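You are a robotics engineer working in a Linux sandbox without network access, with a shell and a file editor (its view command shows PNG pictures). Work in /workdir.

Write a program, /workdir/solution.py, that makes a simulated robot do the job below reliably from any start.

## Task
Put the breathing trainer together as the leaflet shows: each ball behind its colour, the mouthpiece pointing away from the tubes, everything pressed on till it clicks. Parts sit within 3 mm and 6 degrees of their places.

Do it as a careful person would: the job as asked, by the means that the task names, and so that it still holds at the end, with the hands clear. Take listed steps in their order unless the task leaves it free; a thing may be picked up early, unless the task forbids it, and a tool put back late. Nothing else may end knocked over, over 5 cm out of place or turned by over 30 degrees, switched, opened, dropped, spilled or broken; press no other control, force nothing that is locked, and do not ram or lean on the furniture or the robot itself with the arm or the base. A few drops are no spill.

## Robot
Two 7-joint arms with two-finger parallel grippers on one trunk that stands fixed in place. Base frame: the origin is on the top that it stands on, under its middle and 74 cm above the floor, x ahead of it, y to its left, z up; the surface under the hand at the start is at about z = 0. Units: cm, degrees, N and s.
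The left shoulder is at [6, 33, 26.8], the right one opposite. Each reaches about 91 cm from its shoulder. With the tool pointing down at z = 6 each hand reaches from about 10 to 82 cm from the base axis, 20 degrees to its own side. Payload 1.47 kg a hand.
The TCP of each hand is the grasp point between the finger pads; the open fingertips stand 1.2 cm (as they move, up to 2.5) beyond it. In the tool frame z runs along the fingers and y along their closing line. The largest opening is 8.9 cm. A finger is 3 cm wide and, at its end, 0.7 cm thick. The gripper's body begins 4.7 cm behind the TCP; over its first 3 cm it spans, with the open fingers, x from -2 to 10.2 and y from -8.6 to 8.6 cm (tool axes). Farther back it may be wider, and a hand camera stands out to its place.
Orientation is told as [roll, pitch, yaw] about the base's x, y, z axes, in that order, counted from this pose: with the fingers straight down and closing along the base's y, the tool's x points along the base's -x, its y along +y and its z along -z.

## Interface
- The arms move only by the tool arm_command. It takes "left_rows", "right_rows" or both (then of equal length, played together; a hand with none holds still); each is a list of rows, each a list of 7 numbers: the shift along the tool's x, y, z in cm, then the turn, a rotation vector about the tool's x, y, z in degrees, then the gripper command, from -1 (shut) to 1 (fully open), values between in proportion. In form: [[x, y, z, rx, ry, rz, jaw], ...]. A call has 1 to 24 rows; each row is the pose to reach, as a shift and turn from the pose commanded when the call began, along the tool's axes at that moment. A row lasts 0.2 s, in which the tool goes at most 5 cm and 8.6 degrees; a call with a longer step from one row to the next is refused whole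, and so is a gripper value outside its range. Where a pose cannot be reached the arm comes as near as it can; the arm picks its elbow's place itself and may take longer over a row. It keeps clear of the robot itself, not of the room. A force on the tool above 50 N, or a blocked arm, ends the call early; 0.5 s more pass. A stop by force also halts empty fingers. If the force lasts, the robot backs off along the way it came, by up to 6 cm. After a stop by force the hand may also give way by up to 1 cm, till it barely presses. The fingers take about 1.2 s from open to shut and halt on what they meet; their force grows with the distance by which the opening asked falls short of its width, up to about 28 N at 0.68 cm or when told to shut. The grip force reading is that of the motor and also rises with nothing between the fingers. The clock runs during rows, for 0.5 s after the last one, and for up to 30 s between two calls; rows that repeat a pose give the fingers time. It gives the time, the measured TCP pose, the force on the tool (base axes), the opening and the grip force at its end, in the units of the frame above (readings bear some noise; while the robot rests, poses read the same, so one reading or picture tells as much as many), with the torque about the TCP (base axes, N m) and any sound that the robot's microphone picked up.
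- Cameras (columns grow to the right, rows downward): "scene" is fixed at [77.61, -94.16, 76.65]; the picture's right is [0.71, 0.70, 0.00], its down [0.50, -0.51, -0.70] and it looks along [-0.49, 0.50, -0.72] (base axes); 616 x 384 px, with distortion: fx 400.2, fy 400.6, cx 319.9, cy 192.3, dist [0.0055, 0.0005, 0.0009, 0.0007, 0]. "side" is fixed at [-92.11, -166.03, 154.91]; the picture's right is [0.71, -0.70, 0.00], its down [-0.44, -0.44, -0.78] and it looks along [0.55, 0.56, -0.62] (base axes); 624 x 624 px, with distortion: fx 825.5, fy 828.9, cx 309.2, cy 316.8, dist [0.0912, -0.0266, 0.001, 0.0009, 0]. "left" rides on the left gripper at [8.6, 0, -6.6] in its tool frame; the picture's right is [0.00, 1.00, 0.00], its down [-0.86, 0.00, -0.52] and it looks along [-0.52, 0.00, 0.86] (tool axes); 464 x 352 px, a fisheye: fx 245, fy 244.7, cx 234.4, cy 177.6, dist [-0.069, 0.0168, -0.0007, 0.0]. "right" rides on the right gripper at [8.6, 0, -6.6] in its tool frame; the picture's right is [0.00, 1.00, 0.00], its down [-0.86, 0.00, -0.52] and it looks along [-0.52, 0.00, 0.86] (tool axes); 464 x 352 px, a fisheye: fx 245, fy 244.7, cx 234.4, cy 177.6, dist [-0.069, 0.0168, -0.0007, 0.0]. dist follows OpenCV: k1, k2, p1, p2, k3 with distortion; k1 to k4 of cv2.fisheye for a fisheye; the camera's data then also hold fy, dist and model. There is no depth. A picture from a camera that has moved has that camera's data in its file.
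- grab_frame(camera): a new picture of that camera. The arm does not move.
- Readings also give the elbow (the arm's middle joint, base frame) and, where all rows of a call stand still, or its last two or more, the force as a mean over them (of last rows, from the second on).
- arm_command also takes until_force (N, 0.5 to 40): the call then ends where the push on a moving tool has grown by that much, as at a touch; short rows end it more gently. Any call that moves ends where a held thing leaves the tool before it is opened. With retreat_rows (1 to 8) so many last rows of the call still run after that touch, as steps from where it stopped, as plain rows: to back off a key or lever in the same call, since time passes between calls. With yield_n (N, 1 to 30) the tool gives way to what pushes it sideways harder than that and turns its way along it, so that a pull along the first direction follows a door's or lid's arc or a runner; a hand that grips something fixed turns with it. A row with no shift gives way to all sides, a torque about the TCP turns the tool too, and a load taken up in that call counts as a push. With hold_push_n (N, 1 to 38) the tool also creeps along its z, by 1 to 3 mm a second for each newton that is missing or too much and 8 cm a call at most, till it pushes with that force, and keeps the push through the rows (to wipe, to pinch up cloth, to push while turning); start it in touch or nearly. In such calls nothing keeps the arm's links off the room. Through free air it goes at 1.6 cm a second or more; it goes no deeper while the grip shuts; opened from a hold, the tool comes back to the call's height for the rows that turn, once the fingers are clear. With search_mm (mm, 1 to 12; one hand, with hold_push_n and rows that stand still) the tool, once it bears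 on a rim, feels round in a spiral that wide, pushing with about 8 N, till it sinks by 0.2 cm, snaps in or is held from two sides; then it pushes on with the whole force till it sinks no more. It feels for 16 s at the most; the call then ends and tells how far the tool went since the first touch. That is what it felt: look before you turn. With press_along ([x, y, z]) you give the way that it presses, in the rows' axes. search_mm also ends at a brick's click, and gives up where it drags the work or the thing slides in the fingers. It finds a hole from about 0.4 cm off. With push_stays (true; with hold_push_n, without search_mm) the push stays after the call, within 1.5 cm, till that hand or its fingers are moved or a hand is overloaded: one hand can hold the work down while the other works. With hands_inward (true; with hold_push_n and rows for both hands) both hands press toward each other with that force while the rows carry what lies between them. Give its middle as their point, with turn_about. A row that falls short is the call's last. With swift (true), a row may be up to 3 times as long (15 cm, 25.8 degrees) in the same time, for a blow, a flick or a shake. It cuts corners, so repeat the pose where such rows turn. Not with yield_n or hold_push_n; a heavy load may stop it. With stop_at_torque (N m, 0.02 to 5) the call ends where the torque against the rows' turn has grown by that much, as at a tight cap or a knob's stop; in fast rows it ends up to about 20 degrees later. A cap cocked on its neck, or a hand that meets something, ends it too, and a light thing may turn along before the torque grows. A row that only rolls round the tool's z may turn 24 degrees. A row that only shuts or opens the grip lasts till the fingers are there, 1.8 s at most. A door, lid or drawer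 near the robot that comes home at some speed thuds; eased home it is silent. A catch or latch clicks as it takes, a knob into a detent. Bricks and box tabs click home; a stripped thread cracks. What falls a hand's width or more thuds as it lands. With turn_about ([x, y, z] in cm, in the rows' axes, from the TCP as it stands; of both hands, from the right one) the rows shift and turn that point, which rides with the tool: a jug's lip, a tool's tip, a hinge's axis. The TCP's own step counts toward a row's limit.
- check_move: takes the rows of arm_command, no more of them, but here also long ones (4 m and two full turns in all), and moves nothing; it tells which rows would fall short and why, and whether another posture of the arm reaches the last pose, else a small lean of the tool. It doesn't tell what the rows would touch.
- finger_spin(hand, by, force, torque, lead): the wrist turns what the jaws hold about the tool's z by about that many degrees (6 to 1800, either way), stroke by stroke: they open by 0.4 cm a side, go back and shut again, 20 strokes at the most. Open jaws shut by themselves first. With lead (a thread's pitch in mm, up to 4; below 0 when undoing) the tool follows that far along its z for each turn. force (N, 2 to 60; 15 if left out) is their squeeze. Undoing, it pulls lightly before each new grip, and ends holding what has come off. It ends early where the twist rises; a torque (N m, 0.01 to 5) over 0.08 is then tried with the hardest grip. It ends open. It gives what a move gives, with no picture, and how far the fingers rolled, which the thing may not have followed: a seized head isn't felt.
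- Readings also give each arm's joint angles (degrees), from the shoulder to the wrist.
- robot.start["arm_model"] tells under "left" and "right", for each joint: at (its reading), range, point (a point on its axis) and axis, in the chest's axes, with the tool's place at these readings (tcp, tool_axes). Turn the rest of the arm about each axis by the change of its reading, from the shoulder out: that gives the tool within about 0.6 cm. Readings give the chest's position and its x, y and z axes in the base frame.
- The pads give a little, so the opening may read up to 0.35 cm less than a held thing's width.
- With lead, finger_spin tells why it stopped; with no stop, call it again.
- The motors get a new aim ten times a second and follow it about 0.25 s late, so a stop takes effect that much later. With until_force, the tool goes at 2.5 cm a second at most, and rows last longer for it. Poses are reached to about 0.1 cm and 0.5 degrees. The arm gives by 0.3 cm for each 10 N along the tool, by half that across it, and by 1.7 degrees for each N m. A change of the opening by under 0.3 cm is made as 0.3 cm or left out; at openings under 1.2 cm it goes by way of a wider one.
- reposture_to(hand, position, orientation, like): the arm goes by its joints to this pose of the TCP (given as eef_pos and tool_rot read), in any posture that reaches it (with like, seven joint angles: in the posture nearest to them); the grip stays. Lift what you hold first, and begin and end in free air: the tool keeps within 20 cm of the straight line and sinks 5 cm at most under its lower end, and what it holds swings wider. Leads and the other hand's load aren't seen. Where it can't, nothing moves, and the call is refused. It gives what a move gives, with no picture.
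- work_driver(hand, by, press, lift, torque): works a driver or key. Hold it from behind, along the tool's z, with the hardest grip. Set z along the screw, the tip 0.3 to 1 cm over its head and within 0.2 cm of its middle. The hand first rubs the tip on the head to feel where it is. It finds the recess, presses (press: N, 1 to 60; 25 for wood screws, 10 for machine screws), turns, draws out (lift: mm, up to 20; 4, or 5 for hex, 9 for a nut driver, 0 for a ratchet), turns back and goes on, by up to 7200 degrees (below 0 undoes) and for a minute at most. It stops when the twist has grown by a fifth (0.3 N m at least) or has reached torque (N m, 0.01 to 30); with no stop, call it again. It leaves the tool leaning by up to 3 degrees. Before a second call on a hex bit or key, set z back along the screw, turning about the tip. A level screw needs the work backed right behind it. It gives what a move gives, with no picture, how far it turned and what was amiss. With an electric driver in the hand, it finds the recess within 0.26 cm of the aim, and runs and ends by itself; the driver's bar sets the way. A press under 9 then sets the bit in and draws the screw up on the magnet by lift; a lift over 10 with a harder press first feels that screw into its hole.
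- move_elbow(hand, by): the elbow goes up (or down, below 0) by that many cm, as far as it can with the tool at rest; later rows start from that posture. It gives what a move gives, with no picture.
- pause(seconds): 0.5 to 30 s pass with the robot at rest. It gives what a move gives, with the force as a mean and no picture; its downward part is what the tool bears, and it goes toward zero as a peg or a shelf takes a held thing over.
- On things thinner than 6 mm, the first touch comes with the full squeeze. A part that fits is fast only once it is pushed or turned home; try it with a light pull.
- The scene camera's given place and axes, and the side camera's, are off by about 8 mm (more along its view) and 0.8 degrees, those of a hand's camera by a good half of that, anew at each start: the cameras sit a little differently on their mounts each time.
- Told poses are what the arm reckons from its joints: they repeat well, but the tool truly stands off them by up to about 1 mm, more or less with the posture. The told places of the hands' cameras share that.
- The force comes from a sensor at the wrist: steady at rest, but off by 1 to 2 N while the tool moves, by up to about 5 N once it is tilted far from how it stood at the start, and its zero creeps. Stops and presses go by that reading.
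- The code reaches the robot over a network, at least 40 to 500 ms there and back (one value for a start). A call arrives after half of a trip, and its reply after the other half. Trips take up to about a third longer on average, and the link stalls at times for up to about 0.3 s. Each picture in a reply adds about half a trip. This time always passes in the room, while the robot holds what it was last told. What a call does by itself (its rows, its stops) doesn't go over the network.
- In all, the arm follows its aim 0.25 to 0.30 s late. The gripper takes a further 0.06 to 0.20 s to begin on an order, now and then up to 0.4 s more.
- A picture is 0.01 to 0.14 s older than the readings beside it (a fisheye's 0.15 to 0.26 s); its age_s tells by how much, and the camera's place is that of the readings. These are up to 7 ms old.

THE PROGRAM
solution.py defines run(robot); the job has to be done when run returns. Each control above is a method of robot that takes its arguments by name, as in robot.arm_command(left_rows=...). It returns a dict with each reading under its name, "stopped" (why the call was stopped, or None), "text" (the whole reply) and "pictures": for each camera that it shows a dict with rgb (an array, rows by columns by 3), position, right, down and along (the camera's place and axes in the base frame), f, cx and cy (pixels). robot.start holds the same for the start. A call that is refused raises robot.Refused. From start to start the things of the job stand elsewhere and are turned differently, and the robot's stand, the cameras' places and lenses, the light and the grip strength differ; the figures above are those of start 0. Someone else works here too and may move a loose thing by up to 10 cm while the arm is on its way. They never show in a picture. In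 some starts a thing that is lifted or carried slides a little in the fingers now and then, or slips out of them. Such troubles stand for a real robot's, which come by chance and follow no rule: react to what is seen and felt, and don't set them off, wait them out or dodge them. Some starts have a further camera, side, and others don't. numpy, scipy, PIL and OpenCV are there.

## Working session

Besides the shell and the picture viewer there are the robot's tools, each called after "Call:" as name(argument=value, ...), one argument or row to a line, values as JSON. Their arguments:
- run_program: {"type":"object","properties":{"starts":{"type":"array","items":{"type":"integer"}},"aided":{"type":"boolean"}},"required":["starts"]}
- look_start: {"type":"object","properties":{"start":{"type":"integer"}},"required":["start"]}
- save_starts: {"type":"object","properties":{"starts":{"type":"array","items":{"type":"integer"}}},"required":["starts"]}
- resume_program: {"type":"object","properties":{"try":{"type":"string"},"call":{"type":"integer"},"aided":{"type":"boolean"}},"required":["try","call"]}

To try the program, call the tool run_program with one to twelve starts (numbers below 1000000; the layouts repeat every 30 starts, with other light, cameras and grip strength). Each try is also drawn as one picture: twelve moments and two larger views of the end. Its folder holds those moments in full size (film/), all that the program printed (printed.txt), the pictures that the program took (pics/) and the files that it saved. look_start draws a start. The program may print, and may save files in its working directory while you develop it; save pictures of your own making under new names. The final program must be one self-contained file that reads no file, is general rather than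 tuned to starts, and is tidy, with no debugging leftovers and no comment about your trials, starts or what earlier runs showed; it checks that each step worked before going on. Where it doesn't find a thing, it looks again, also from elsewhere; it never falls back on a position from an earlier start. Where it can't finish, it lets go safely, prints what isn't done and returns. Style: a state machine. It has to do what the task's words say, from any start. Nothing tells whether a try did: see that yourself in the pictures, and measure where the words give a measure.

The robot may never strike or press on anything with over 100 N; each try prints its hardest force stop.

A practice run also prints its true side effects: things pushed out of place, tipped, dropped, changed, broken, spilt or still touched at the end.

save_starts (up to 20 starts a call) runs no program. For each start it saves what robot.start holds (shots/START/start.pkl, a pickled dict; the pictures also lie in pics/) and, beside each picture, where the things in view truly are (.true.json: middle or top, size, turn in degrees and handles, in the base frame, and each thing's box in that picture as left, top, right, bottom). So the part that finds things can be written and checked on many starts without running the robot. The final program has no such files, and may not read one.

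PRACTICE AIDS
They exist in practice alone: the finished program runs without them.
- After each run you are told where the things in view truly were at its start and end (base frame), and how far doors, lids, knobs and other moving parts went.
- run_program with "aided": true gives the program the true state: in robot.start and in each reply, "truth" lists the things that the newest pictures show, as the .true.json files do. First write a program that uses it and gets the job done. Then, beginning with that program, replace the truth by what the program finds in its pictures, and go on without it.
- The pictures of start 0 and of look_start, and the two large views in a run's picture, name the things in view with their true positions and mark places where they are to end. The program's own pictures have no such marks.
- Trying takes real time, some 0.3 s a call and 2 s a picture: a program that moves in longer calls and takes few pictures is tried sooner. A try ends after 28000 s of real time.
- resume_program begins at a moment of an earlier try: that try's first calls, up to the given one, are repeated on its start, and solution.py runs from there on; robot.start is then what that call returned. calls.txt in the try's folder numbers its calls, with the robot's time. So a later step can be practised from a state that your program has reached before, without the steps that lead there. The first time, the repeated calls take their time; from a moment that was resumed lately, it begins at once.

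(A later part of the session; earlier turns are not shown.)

```bash
cd /workdir && ls . src dev runs && wc -l src/*.py && cat src/a_geometry.py src/b_body.py
```

```text
.:
dev
dump.py
dump.txt
pics
runs
shots
solution.py
src
start0

dev:
ba0.py
build.py
core.py
explib.py
hook_collect.py
ik0.py
k.py
kin0.py
mont.py
offsets.pkl
rect0.py
shapes.py
trial_aided.py
vis.py

runs:
002_start1
004_start3
005_start0
005_start3
006_start0
007_start16
008_start16
009_start26
010_start26
011_start114
011_start27
011_start35
011_start62

src:
a_geometry.py
b_body.py
c_arm.py
d_vision.py
e_parts.py
f_plan.py
  140 src/a_geometry.py
  125 src/b_body.py
  109 src/c_arm.py
  320 src/d_vision.py
   49 src/e_parts.py
   73 src/f_plan.py
  816 total
"""Puts the breathing trainer together with the right arm and its hand camera.

Lengths are in cm, angles in degrees, forces in N. A pose is a 4 x 4 matrix.
"""
import re
from collections import namedtuple
from functools import lru_cache
from itertools import islice

import cv2
import numpy as np
from numpy.linalg import inv, norm
from scipy import ndimage
from scipy.spatial import ConvexHull
from scipy.spatial.transform import Rotation


class Trouble(Exception):
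    """A step did not go as it should."""


# ---------------------------------------------------------------- geometry

UP = np.array([0.0, 0.0, 1.0])


def rot_z(angle):
    c, s = np.cos(np.radians(angle)), np.sin(np.radians(angle))
    turn = np.zeros(np.shape(angle) + (3, 3))
    turn[..., 0, 0], turn[..., 0, 1], turn[..., 1, 0], turn[..., 1, 1], turn[..., 2, 2] = c, -s, s, c, 1
    return turn


def rot_y(angle):
    c, s = np.cos(np.radians(angle)), np.sin(np.radians(angle))
    turn = np.zeros(np.shape(angle) + (3, 3))
    turn[..., 0, 0], turn[..., 0, 2], turn[..., 2, 0], turn[..., 2, 2], turn[..., 1, 1] = c, s, -s, c, 1
    return turn


def rot_vector(vector):
    return Rotation.from_rotvec(vector, degrees=True).as_matrix()


def pose(position=(0, 0, 0), turn=np.eye(3)):
    result = np.eye(4)
    result[:3, :3], result[:3, 3] = turn, position
    return result


def level(x=0.0, y=0.0, z=0.0, yaw=0.0):
    return pose((x, y, z), rot_z(yaw))


def shifted(frame, shift):
    return pose(frame[:3, 3] + shift, frame[:3, :3])


def apply(frame, points):
    return np.asarray(points, float) @ frame[:3, :3].T + frame[:3, 3]


def unit(vectors):
    return vectors / (norm(vectors, axis=-1, keepdims=True) + 1e-12)


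def bearing(vector):
    return np.degrees(np.arctan2(vector[1], vector[0]))


def wrap(angle):
    return (angle + 180) % 360 - 180


def between(first, second):
    """The angle between two directions."""
    return np.degrees(np.arccos(np.clip(unit(first) @ unit(second), -1, 1)))


def apart(first, second):
    """The distance between the origins of two poses."""
    return norm(first[:3, 3] - second[:3, 3])


def step_between(first, second):
    """Shift and rotation vector from one pose to another, in the axes of the first."""
    change = inv(first) @ second
    return np.r_[change[:3, 3], Rotation.from_matrix(change[:3, :3]).as_rotvec(degrees=True)]


def circle(radius, z=0.0, x=0.0, y=0.0, count=32):
    angles = np.linspace(0, 2 * np.pi, count, endpoint=False)
    return np.c_[x + radius * np.cos(angles), y + radius * np.sin(angles), np.full(count, z)]


# A solid is a rectangle, grown by a radius and drawn out along its z: a box or a cylinder.
Solid = namedtuple("Solid", "frame half radius")


def box(length, width, bottom, top, x=0.0, y=0.0):
    return Solid(level(x, y, (bottom + top) / 2), (length / 2, width / 2, (top - bottom) / 2), 0.0)


def cylinder(radius, bottom, top, x=0.0, y=0.0):
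    return Solid(level(x, y, (bottom + top) / 2), (0.0, 0.0, (top - bottom) / 2), radius)


def put(frame, solids):
    return [solid._replace(frame=frame @ solid.frame) for solid in solids]


def skin(solids, spacing=1.3):
    """Points spread over the sides of some solids."""
    points = []
    for frame, half, radius in solids:
        xs, ys, zs = (np.linspace(-h, h, int(2 * h / spacing) + 2) for h in half)
        rim = circle(radius, count=8)[:, :2] if radius else [
            (x, y) for x in xs for y in ys if abs(x) == half[0] or abs(y) == half[1]]
        points.append(apply(frame, [(x, y, z) for x, y in rim for z in zs]))
    return np.vstack(points)


class Obstacles:
    """Tells how far points are from the nearest of some solids."""

    def __init__(self, solids):
        frames = np.array([inv(solid.frame) for solid in solids], np.float32)
        self.turns = frames[:, :3, :3].transpose(1, 2, 0)
        self.shifts = frames[:, :3, 3].T
        self.halves = np.array([solid.half for solid in solids], np.float32).T
        self.radii = np.array([solid.radius for solid in solids], np.float32)

    def distance(self, points):
        flat = points.reshape(-1, 3).astype(np.float32)
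        x, y, z = (abs(flat @ self.turns[i] + self.shifts[i]) - self.halves[i] for i in range(3))
        side = np.sqrt(x.clip(0) ** 2 + y.clip(0) ** 2) + np.minimum(np.maximum(x, y), 0) - self.radii
        total = np.sqrt(side.clip(0) ** 2 + z.clip(0) ** 2) + np.minimum(np.maximum(side, z), 0)
        return total.min(axis=1).reshape(points.shape[:-1])


# ---------------------------------------------------------------- the robot's body

SHOULDER = np.array([6.0, -33.0, 26.8])
UPPER_ARM = np.array([5.25, 0.0, 29.3])
FOREARM = np.array([-7.75, 0.0, 34.25])
HAND = np.array([-7.6, 0.0, 24.68])
JOINT_LOW = np.array([-165, -110, -60, 5, -130, 8, -163])
JOINT_HIGH = np.array([165, 110, 60, 176, 130, 170, 163])
RAISED_JOINTS = np.array([-22.0, 0.0, 112.0, 0.0, 90.0])
CAMERA = pose((8.6, 0.0, -6.6), rot_y(-31.1) @ rot_z(90))
WIDEST_GAP = 8.9
PAD_HALF_WIDTH = 1.5

ROBOT_SOLIDS = [
    cylinder(4.9, 0, 32, 6, -33), cylinder(6.4, 0, 1.6, 6, -33), box(5, 6, 0, 6, -1, -33),
    cylinder(12, 14, 60, 6, 33), cylinder(6.4, 0, 14, 6, 33), box(24, 40, 30, 70, 22, 62),
    cylinder(5.3, 0, 12), box(22, 7, 8, 13, -1.5),
    Solid(pose((-11, 0, 53.5), rot_y(-14.8)), (0.0, 0.0, 43.0), 3.0),
]

# Balls (x, y, z, radius) that fill the links, by the number of the joint that carries them.
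SHOULDER_BALLS = {2: [(0, 7.5, 0, 4.7), (0, 7.5, 4, 4.7), (0, 7, 8, 4.7), (0, 0, 6, 4.3), (0, 3, 12, 4.5),
                      (0, 0, 16, 4.5), (0, 0, 21, 4.5)]}
ARM_BALLS = {4: [(0, 0, 0, 4.6), (0, -7, 0, 4.6), (-4, -6, 7, 4.2), (-7.75, 0, 14, 4.2)],
             5: [(0, 0, -15, 4.0), (0, -3, -10, 4.0), (0, -5.5, -5, 3.8), (0, -5.5, 0, 3.8)],
             6: [(0, 0, 0, 4.0), (-7.6, 0, -1, 4.2), (-7.6, 0, 4, 4.0)]}


def tool_turn(heading, lean=0.0):
    """Fingers down, the camera toward the heading, the wrist leaning toward the camera's side."""
    return rot_z(heading) @ rot_y(lean) @ np.diag([1.0, -1.0, -1.0])


def link_poses(joints):
    """The pose of each link of the right arm; the last one is the tool's."""
    turns = [np.eye(3)]
    for number, angle in enumerate(joints + np.r_[np.zeros(6), 180]):
        turns.append(turns[-1] @ (rot_y if number % 2 else rot_z)(angle))
    elbow = SHOULDER + turns[3] @ UPPER_ARM
    wrist = elbow + turns[4] @ FOREARM
    origins = [SHOULDER] * 3 + [elbow] * 2 + [wrist] * 2 + [wrist + turns[6] @ HAND]
    return [pose(origin, turn) for origin, turn in zip(origins, turns)]


def posture(tool):
    """The least twisted joint angles that give this tool pose, or None."""
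    q7 = np.arange(-162.0, 163.0, 2.0)
    hand = tool[:3, :3] @ rot_z(-q7 - 180)
    reach = tool[:3, 3] - hand @ HAND - SHOULDER
    upper, fore = norm(UPPER_ARM), norm(FOREARM)
    bend = ((reach ** 2).sum(axis=1) - upper ** 2 - fore ** 2) / (2 * upper * fore)
    q4 = np.degrees(np.arccos(bend.clip(-1, 1)) + np.arctan2(*UPPER_ARM[::2]) - np.arctan2(*FOREARM[::2]))
    in_forearm = rot_y(-q4) @ UPPER_ARM + FOREARM
    in_hand = np.einsum("nji,nj->ni", hand, reach)
    share = in_forearm[:, 2] / np.hypot(in_hand[:, 0], in_hand[:, 2])
    solvable = (abs(bend) < 1) & (abs(share) < 1)
    found = []
    for branch in (1, -1):
        q6 = wrap(np.degrees(np.arctan2(-in_hand[:, 0], in_hand[:, 2]) + branch * np.arccos(share.clip(-1, 1))))
        q5 = wrap(bearing(in_forearm.T) - bearing(np.einsum("nij,nj->in", rot_y(q6), in_hand)))
        turn = hand @ rot_y(-q6) @ rot_z(-q5) @ rot_y(-q4)
        sign = np.where(turn[:, 2, 0] < 0, 1, -1)
        q1 = bearing(sign * turn[:, :2, 2].T)
        q2 = sign * np.degrees(np.arccos(turn[:, 2, 2].clip(-1, 1)))
        q3 = bearing([-sign * turn[:, 2, 0], sign * turn[:, 2, 1]])
        joints = np.c_[q1, q2, q3, q4, q5, q6, q7]
        found += list(joints[solvable & ((joints > JOINT_LOW) & (joints < JOINT_HIGH)).all(axis=1)])
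    return found[np.argmin(strain(np.array(found)))] if found else None


def strain(joints):
    """How awkward a posture is; 0 is at ease."""
    size = abs(joints.T)
    return (size[2] + 0.3 * size[4] + 2 * (size[6] - 135).clip(0) + 3 * (size[3] - 168).clip(0)
            + 2 * (25 - size[5]).clip(0)) / 40


def tip_reach(gap):
    """How far the fingertips stand beyond the TCP at an opening."""
    return np.sqrt(5.5 ** 2 - (gap / 2 - 0.9) ** 2) - 3.0


@lru_cache(maxsize=None)
def hand_balls(gap):
    """Balls (x, y, z, radius, wanted clearance) that fill the hand, in the tool's frame."""
    half, tip = gap / 2, tip_reach(gap)
    elbow_y, elbow_z = 3.6 + 0.81 * half, -3.8 - 0.67 * half
    quarter = [(x, half + y, tip, 0, 0.12) for x in (0, PAD_HALF_WIDTH) for y in (0, 0.7)]
    quarter += [(x, half + r, tip - back, r, 0.15) for x, r, back in (
        (0.4, 0.4, 0.6), (1.1, 0.4, 0.6), (0.3, 0.55, 1.4), (0.95, 0.55, 1.4),
        (0, 0.65, 2.3), (0.85, 0.65, 2.3), (0, 0.7, 3.3), (0.8, 0.7, 3.3))]
    quarter += [(0.5, y, z, 1.2, 0.3) for y, z in np.linspace((half + 1.3, tip - 4.7), (elbow_y, elbow_z), 3)]
    quarter += [(0.5, (elbow_y + 3.5) / 2, elbow_z - 1.8, 1.3, 0.3), (0, 1, -6.7, 2.1, 0.4), (0, 3, -6.7, 2.1, 0.4),
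                (0, 2, -10, 3.1, 0.5), (0, 1.3, -14, 3.7, 0.8), (0, 0, -18, 4.0, 1.0)]
    balls = {(sx * x, sy * y, *rest) for x, y, *rest in quarter for sx in (1, -1) for sy in (1, -1)}
    balls |= {(-5.2, y, z, 0.6, 0.5) for y in (-1.2, 1.2) for z in (-8.2, -10.8)}
    balls |= {(8.9, 0, -8, 1.9, 0.6), (6.8, 0, -9.6, 1.4, 0.6), (4.8, 0, -11, 1.4, 0.6)}
    return np.array(sorted(balls), float)


def link_balls(links, table):
    return np.vstack([np.c_[apply(links[number], np.array(balls)[:, :3]), np.array(balls)[:, 3]]
                      for number, balls in table.items()])


def hand_room(tools, balls, obstacles):
    """The clearance to spare at each of some tool poses; below 0 there is too little."""
    tools = np.array(tools)
    points = np.einsum("nij,kj->nki", tools[:, :3, :3], balls[:, :3]) + tools[:, None, :3, 3]
    needed = balls[:, 3] + balls[:, 4]
    to_table = (points[..., 2] - needed).min(axis=1)
    room = (obstacles.distance(points) - needed).min(axis=1)
    return np.where(to_table < 0, np.minimum(to_table, room), room)


def arm_room(joints, balls, obstacles):
    """The clearance to spare between the arm and the room, and between its own two ends."""
    links = link_poses(joints)
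    arm, shoulder = link_balls(links, ARM_BALLS), link_balls(links, SHOULDER_BALLS)
    to_room = np.minimum(obstacles.distance(arm[:, :3]), arm[:, 2]) - arm[:, 3] - 1.2
    far_end = np.vstack([arm[-5:], np.c_[apply(links[7], balls[:, :3]), balls[:, 3]]])
    to_self = norm(far_end[:, None, :3] - shoulder[:, :3], axis=2) - far_end[:, 3:] - shoulder[:, 3] - 1.0
    return min(to_room.min(), to_self.min())
```

```bash
cd /workdir && cat src/c_arm.py src/d_vision.py
```

```text
# ---------------------------------------------------------------- driving the arm

READING_TO_TOOL = np.diag([-1.0, 1.0, -1.0])
LEFT_PARK = {"position": [26.0, 60.0, 42.0], "orientation": [0.0, 0.0, -120.0]}
START_HEIGHT = 38.0
MOST_ROWS = 24
TOUCH = 6.0


class Dropped(Trouble):
    """The held part has left the fingers."""


def tool_pose(reading, hand):
    turn = Rotation.from_euler("xyz", reading[hand + "_tool_rot"], degrees=True).as_matrix()
    return pose(reading[hand + "_eef_pos"], turn @ READING_TO_TOOL)


def straight_rows(step, jaw, pace):
    count = int(max(norm(step[:3]) / pace, norm(step[3:]) / 6)) + 1
    return [[*map(float, step * (row + 1) / count), jaw] for row in range(count)]


class Arm:
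    """The right arm and its latest readings. While it holds a part, every call checks the hold."""

    def __init__(self, robot):
        self.robot = robot
        self.jaw = 1.0
        self.held_width = None
        self.heard = ""
        self._note(robot.start)

    def _note(self, reply):
        self.tool = tool_pose(reply, "right")
        self.joints = np.array(reply["right_joint angles"], float)
        self.gap = reply["right_finger_gap"]
        self.push = reply["right_ft_force"][2]
        self.heard += " ".join(re.findall(r"heard:.*", reply.get("text", "")))
        if self.held_width and self.gap < self.held_width - 0.7:
            self.held_width = None
            raise Dropped("the part slipped out of the fingers")
        return not reply.get("stopped")

    def _command(self, rows, **options):
        return self._note(self.robot.arm_command(right_rows=rows, **options))

    def rise_and_park_left(self):
        for hand in ("left", "right"):
            tool = tool_pose(self.robot.start, hand)
            rise = step_between(tool, shifted(tool, UP * max(START_HEIGHT - tool[2, 3], 0)))
            self._note(self.robot.arm_command(**{hand + "_rows": straight_rows(rise, 1.0, 2.5)}))
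        self._note(self.robot.reposture_to(hand="left", **LEFT_PARK))

    def glide(self, goal, touch=None, pace=2.0):
        """Goes straight to a pose; False if a touch or a block ended the move."""
        options = {"until_force": touch} if touch else {}
        for _ in range(4):
            rows = straight_rows(step_between(self.tool, goal), self.jaw, pace)
            if not self._command(rows[:MOST_ROWS], **options):
                return False
            if len(rows) <= MOST_ROWS:
                break
        return True

    def reach(self, goal, touch=None, within=0.25):
        """Goes straight to a pose and makes sure that it is there."""
        for _ in range(4):
            if not self.glide(goal, touch):
                raise Trouble("the hand met something on its way")
            miss = step_between(self.tool, goal)
            if norm(miss[:3]) < within and norm(miss[3:]) < 0.4 + 2 * within:
                return
        if norm(miss[:3]) > within + 0.2 or norm(miss[3:]) > 2.5:
            raise Trouble("the arm fell short of a pose")

    def swing(self, joints):
        """Goes by the joints to a posture; False if the robot finds no way."""
        tool = link_poses(joints)[7]
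        angles = Rotation.from_matrix(tool[:3, :3] @ READING_TO_TOOL).as_euler("xyz", degrees=True)
        try:
            reply = self.robot.reposture_to(hand="right", position=tool[:3, 3].tolist(),
                                            orientation=angles.tolist(), like=joints.tolist())
        except self.robot.Refused:
            return False
        if not self._note(reply):
            raise Trouble("the arm was stopped in mid-swing")
        return True

    def open_to(self, gap):
        self.held_width = None
        self.jaw = float(min(gap / WIDEST_GAP, 1) * 2 - 1)
        self._command([[0, 0, 0, 0, 0, 0, self.jaw]] * 2)

    def close_on(self, width):
        self.jaw = -1.0
        self._command([[0, 0, 0, 0, 0, 0, self.jaw]] * 3)
        if not width - 0.5 < self.gap < width + 0.3:
            raise Trouble(f"the fingers closed to {self.gap:.1f} cm, not {width:.1f}")
        self.held_width = self.gap

    def wait(self, seconds):
        self._note(self.robot.pause(seconds=seconds))

    def picture(self):
        self.wait(0.5)
        return self.robot.grab_frame(camera="right")["pictures"]["right"]


# ---------------------------------------------------------------- pictures and fitting shapes to them

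# For each channel: how to get it from a white-balanced picture, and the least contrast of an edge in it.
CHANNELS = {
    "blue": (lambda r, g, b: b - r, 0.10),
    "tint": (lambda r, g, b: (b - r).clip(-0.02, 0.16), 0.025),
    "ink": (lambda r, g, b: 0.85 * b - 1.15 * r, 0.035),
    "red": (lambda r, g, b: r - g - 1.5 * (g - b).clip(0), 0.10),
    "orange": (lambda r, g, b: np.minimum(2 * (r - g) - (g - b).clip(0), 2.5 * (g - b)), 0.10),
    "yellow": (lambda r, g, b: np.minimum(g - b - 0.6 * (r - g).clip(0), r - b), 0.07),
    "green": (lambda r, g, b: g - np.maximum(r, b), 0.06),
    "band": (lambda r, g, b: g - r, 0.04),
    "white": (lambda r, g, b: np.minimum(np.minimum(r, g), b), 0.10),
    "dark": (lambda r, g, b: -b, 0.12),
}


class Lens:
    """What is learnt about the hand camera: its true seat on the mount, and its colour cast."""

    def __init__(self, start):
        self.mount = inv(tool_pose(start, "right")) @ told_camera(start["pictures"]["right"])
        self.offset = np.eye(4)
        self.cast = np.ones(3)


def told_camera(picture):
    axes = np.c_[picture["right"], picture["down"], picture["along"]]
    return pose(picture["position"], Rotation.from_matrix(axes).as_matrix())


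class View:
    """A picture of the hand camera. Its blockers are the (pose, body) pairs of the hand."""

    def __init__(self, picture, lens, gap):
        self.picture, self.lens = picture, lens
        self.told = told_camera(picture)
        self.tool = self.told @ inv(lens.mount)
        self.blockers = [(self.tool, body) for body in hand_bodies(round(gap, 1))]
        lit = ndimage.binary_opening(picture["rgb"].max(axis=2) < 22, iterations=3, border_value=1) == 0
        self.usable = ndimage.binary_erosion(lit, iterations=5).astype(np.float32)
        self.channels = {}

    @property
    def camera(self):
        return self.told @ self.lens.offset

    def channel(self, name):
        if name not in self.channels:
            rgb = (self.picture["rgb"] / self.lens.cast).astype(np.float32)
            rgb /= np.median(rgb[self.usable > 0].mean(axis=1))
            self.channels[name] = CHANNELS[name][0](*rgb.transpose(2, 0, 1))
        return self.channels[name]

    def pixels(self, points, camera=None):
        x, y, z = np.moveaxis(apply(inv(self.camera if camera is None else camera), points), -1, 0)
        aside = np.hypot(x, y) + 1e-9
        angle = np.minimum(np.arctan2(aside, z), 1.6)
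        scale = angle * np.polyval([*self.picture["dist"][::-1], 1], angle ** 2) / aside
        return np.stack([self.picture["f"] * x * scale + self.picture["cx"],
                         self.picture["fy"] * y * scale + self.picture["cy"]], axis=-1)

    def shows(self, pixels):
        return read(self.usable, pixels) > 0.99


def read(image, pixels):
    """An image's values at some places between its pixels; 0 outside."""
    places = np.moveaxis(pixels, -1, 0)[::-1]
    return ndimage.map_coordinates(image, places, order=1, prefilter=False)


class Body:
    """A convex piece of a thing. With a channel, its outline is an edge to look for."""

    ridge = False

    def __init__(self, cloud, channel=None, clear=False):
        hull = ConvexHull(np.vstack(cloud))
        self.channel, self.clear = channel, clear
        self.planes = np.unique(hull.equations.round(5), axis=0)
        self.centre = hull.points[hull.vertices].mean(axis=0)
        self.size = norm(hull.points - self.centre, axis=1).max()
        face, corner = np.nonzero(hull.neighbors > np.arange(len(hull.neighbors))[:, None])
        self.faces = hull.equations[face], hull.equations[hull.neighbors[face, corner]]
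        self.ends = [hull.points[hull.simplices[face, (corner + k) % 3]] for k in (1, 2)]

    def edges(self, eye):
        """The two ends and the outward direction of each piece of the outline."""
        on_outline = (self.faces[0] @ np.r_[eye, 1] > 0) != (self.faces[1] @ np.r_[eye, 1] > 0)
        first, second = (ends[on_outline] for ends in self.ends)
        outward = unit(np.cross(second - first, first - eye))
        return first, second, outward * np.sign(((first - self.centre) * outward).sum(axis=1))[:, None]

    def met_at(self, eye, points, grown):
        """Where the rays from the eye to some points enter the body: 1 at the point, infinite if never."""
        rays = points - eye
        result = np.full(len(points), np.inf)
        near = norm(np.cross(unit(rays), self.centre - eye), axis=1) < self.size + 2 * abs(grown)
        if near.any():
            slope = rays[near] @ self.planes[:, :3].T + 1e-12
            crossing = (grown - self.planes @ np.r_[eye, 1]) / slope
            enter = np.where(slope < 0, crossing, -np.inf).max(axis=1)
            leave = np.where(slope > 0, crossing, np.inf).min(axis=1)
            result[near] = np.where((enter < leave) & (leave > 0), enter, np.inf)
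        return result


class Ring:
    """A circle on a thing: the rim of a flat "spot", a band's "top" or "bottom", or a thin "line"."""

    def __init__(self, style, channel, radius, z, x=0.0, y=0.0):
        self.channel, self.ridge = channel, style == "line"
        self.points = circle(radius, z, x, y)
        radial, axial = circle(1.0), np.tile(UP, (len(self.points), 1))
        self.outward = {"top": axial, "bottom": -axial}.get(style, radial)
        self.facing = {"spot": axial, "line": None}.get(style, radial)

    def edges(self, eye):
        seen = slice(None) if self.facing is None else (unit(eye - self.points) * self.facing).sum(axis=1) > 0.2
        return self.points[seen], np.roll(self.points, 1, axis=0)[seen], self.outward[seen]


def corners(xs, ys, zs):
    return np.array([(x, y, z) for x in xs for y in ys for z in zs], float)


@lru_cache(maxsize=None)
def hand_bodies(gap):
    half, tip = gap / 2, tip_reach(gap)
    width = (-PAD_HALF_WIDTH, PAD_HALF_WIDTH)
    bodies = [Body([corners((-2.2, 2.2), (-5, 5), (-4.7, -9))])]
    for side in (1, -1):
        root = corners(width, (side * half, side * (half + 1.8)), (tip - 3.8,))
        bodies.append(Body([root, corners(width, (side * half, side * (half + 0.8)), (tip,))]))
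        bodies.append(Body([root, corners(width, (side * 0.8, side * (4.9 + 0.81 * half)), (-3.2 - 0.67 * half, -8))]))
    return bodies


def unblocked(eye, points, blockers, channel=None, grown=0.15):
    """Which points are neither hidden by a blocker nor seen against one of the same channel."""
    free = np.ones(len(points), bool)
    for frame, body in blockers:
        blends = channel is not None and body.channel == channel
        if blends or not body.clear:
            to_body = inv(frame)
            met = body.met_at(apply(to_body, eye), apply(to_body, points), grown)
            free &= met > (1e9 if blends else 1 - 2 * abs(grown) / norm(points - eye, axis=1))
    return free


def bodies_at(frame, shape):
    return [(frame, piece) for piece in shape if isinstance(piece, Body)]


def edge_points(piece, shape, eye, spacing):
    """Points on a piece's edge as seen from the eye, a given angle apart, with the ways along and out."""
    first, second, outward = piece.edges(eye)
    if not len(first):
        return first, second, outward
    lengths = np.r_[0, norm(unit(first - eye) - unit(second - eye), axis=1).cumsum()]
    count = int(np.clip(lengths[-1] / spacing, 10, 120))
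    along = np.interp((np.arange(count) + 0.5) / count * lengths[-1], lengths, np.arange(len(lengths)))
    index = along.astype(int)
    direction = second[index] - first[index]
    points = first[index] + direction * (along - index)[:, None]
    own = [pair for pair in bodies_at(np.eye(4), shape) if pair[1] is not piece]
    keep = unblocked(eye, points, own, piece.channel, -0.04 if isinstance(piece, Ring) else 0.03)
    return points[keep], unit(direction)[keep], outward[index][keep]


def edge_samples(piece, shape, frame, view, blockers):
    """Points on a piece's edge that the view shows: in the thing's frame, in the picture, and their normals."""
    eye = view.camera[:3, 3]
    points, direction, outward = edge_points(piece, shape, apply(inv(frame), eye), 0.01)
    here, ahead, outside = view.pixels(apply(frame, [points, points + 0.01 * direction, points + 0.01 * outward]))
    normals = unit((ahead - here)[:, ::-1] * (1, -1))
    normals *= np.where(((outside - here) * normals).sum(axis=1) < 0, -1, 1)[:, None]
    keep = view.shows(here) & unblocked(eye, apply(frame, points), view.blockers + blockers, piece.channel)
    return points[keep], here[keep], normals[keep]


def edge_offsets(view, piece, pixels, normals, span):
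    """How far along each normal the edge lies in the picture; NaN where there is none."""
    steps = np.arange(-span - 4, span + 4.1, 0.5)
    profiles = read(view.channel(piece.channel), pixels[:, None] + normals[:, None] * steps[:, None])
    if piece.ridge:
        smooth = ndimage.gaussian_filter1d(profiles, 1.8, axis=1, mode="nearest")
        flanks = np.roll(smooth, 7, axis=1), np.roll(smooth, -7, axis=1)
        is_line = smooth - np.maximum(*flanks) > 0.3 * (smooth - np.minimum(*flanks))
        response = (smooth - sum(flanks) / 2) * np.where(ndimage.maximum_filter1d(is_line, 3, axis=1), 1.5, 0)
    else:
        response = -ndimage.gaussian_filter1d(profiles, 1.6, axis=1, order=1, mode="nearest") * 5
    before, middle, after = response[:, 7:-9], response[:, 8:-8], response[:, 9:-7]
    peaks = (middle >= before) & (middle > after) & (middle > CHANNELS[piece.channel][1])
    best = np.argmax(peaks * middle * (1 - 0.6 * (steps[8:-8] / span) ** 2), axis=1)
    before, middle, after, found = (a[np.arange(len(best)), best] for a in (before, middle, after, peaks))
    fraction = 0.25 * (before - after) / np.minimum(before - 2 * middle + after, -1e-9)
    return np.where(found, steps[8:-8][best] + fraction, np.nan)


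def small_move(values):
    return pose(values[:3], rot_vector(values[3:]))


# score: the share of the expected edges that were found in place; seen: how many points were tried.
Fit = namedtuple("Fit", "pose score seen")


def fit_shape(shape, guess, views, freedom, blockers=(), spans=(8, 4, 2), pivot=None, calibrate=False):
    """Moves a shape till its edges lie on those in the views.

    freedom tells how far it is expected to shift along and turn about the pivot's axes.
    With calibrate, the camera's seat on its mount is corrected as well.
    """
    if pivot is None:
        pivot = pose(apply(guess, shape[0].centre))
    lens = views[0].lens
    spread = np.r_[freedom, np.array([0.4, 0.4, 0.4, 0.5, 0.5, 0.5]) * calibrate]
    scales = np.diag(spread)[:, spread > 0]
    values, first_offset = np.zeros(scales.shape[1]), lens.offset

    def poses(values):
        change = scales @ values
        return pivot @ small_move(change[:6]) @ inv(pivot) @ guess, first_offset @ small_move(change[6:])

    def misses(values):
        frame, offset = poses(values)
        return np.concatenate([((view.pixels(apply(frame, points), view.told @ offset) - found) * normals).sum(axis=1)
                               for view, points, found, normals in matches])

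    for span in spans:
        frame, matches, owners = poses(values)[0], [], []
        for view in views:
            parts = []
            for number, piece in enumerate(shape):
                if piece.channel:
                    points, pixels, normals = edge_samples(piece, shape, frame, view, list(blockers))
                    if len(points):
                        offsets = edge_offsets(view, piece, pixels, normals, span)
                        parts.append((points, pixels + normals * offsets[:, None], normals))
                        owners += [number] * len(points)
            if parts:
                matches.append((view, *map(np.vstack, zip(*parts))))
        if len(owners) < 8:
            return Fit(guess, 0.0, 0)
        for _ in range(3):
            miss = misses(values)
            slopes = np.nan_to_num([(misses(values + 1e-3 * e) - miss) * 1e3 for e in np.eye(len(values))]).T
            miss = np.nan_to_num(miss)
            weighted = slopes.T / (1 + (4 * miss / span) ** 2)
            values = values - np.linalg.solve(weighted @ slopes + np.eye(len(values)), weighted @ miss + values)
        lens.offset = poses(values)[1]
    hits = np.bincount(owners, np.nan_to_num(abs(misses(values)), nan=9) < 1.0)
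    tried = np.bincount(owners).clip(1e-9)
    return Fit(poses(values)[0], np.average(hits / tried, weights=np.sqrt(tried)), len(owners))


class Grid:
    """Square cells over a part of the table."""

    def __init__(self, low, high, cell):
        self.cell = cell
        self.x, self.y = np.meshgrid(np.arange(low[0], high[0], cell), np.arange(low[1], high[1], cell), indexing="ij")

    def points(self, z=0.0):
        return np.dstack([self.x, self.y, np.full(self.x.shape, z)])

    def project(self, view, image, z):
        """An image laid on the level plane at a height, and how well the view shows each cell."""
        points, eye = self.points(z), view.camera[:3, 3]
        pixels = view.pixels(points)
        shown = view.shows(pixels)
        shown[shown] = unblocked(eye, points[shown], view.blockers)
        return read(image, pixels), shown * (30 / norm(points - eye, axis=2)) ** 4

    def contrast(self, image, inner, outers, enough):
        """For a stencil at each cell: the share of its inner points that stand out from their outer ones."""
        steps = np.round(np.array([inner, *outers]) / self.cell).astype(int)
        edge, (rows, columns) = abs(steps).max(), image.shape
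        padded = np.pad(image, edge, mode="edge")
        total = np.zeros(image.shape, np.float32)
        for group in steps.transpose(1, 0, 2) + edge:
            inside, *outside = (padded[i:i + rows, j:j + columns] for i, j in group)
            total += (inside - np.maximum(outside[0], outside[-1])).clip(-enough / 4, enough)
        return total / (enough * len(inner))

    def peaks(self, scores, count, least):
        """The (x, y, layer) of the highest separate peaks in a stack of score maps."""
        best = scores.max(axis=0)
        rows, columns = np.nonzero((best == ndimage.maximum_filter(best, int(3 / self.cell))) & (best > least))
        order = np.argsort(-best[rows, columns])[:count]
        return [(self.x[i, j], self.y[i, j], scores[:, i, j].argmax()) for i, j in zip(rows[order], columns[order])]


def likely_poses(shape, rest, views, low, high):
    """Poses at which the pictures, laid on a level plane, show the outline that the shape has from above."""
    piece = shape[rest.cue]
    eye = apply(inv(rest.pose), 100 * UP)
    edges = [edge_points(other, shape, eye, 0.003) for other in shape if other.channel == piece.channel]
    points, _, outward = (np.vstack(arrays) for arrays in zip(*edges))
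    chosen = np.linspace(0, len(points) - 1, min(len(points), 24)).astype(int)
    points, outward = apply(rest.pose, points[chosen]), unit(outward[chosen] @ rest.pose[:2, :3].T)
    depths = (0, -0.3, 0.3) if piece.ridge else (-0.6, 1.2)
    grid = Grid(low, high, 0.12 if piece.ridge else 0.35)
    stencil = np.array([points[:, :2] + depth * outward for depth in depths])
    yaws = np.arange(0, rest.period, 10 if rest.period == 180 else 20) if rest.period else [0]
    scores, weights = np.zeros((len(yaws), *grid.x.shape)), 0.03
    for view in views:
        image, weight = grid.project(view, view.channel(piece.channel), np.median(points[:, 2]))
        if weight.max() > 0.05:
            weights = weights + weight
            for layer, yaw in zip(scores, yaws):
                inner, *outers = stencil @ rot_z(yaw)[:2, :2].T
                layer += weight * grid.contrast(image, inner, outers, 2 * CHANNELS[piece.channel][1])
    turns = (0, 180) if rest.period == 180 else (0,)
    return [level(x, y, 0, yaws[layer] + turn) @ rest.pose
            for x, y, layer in grid.peaks(scores / weights, 6 if piece.ridge else 4, 0.25) for turn in turns]
```

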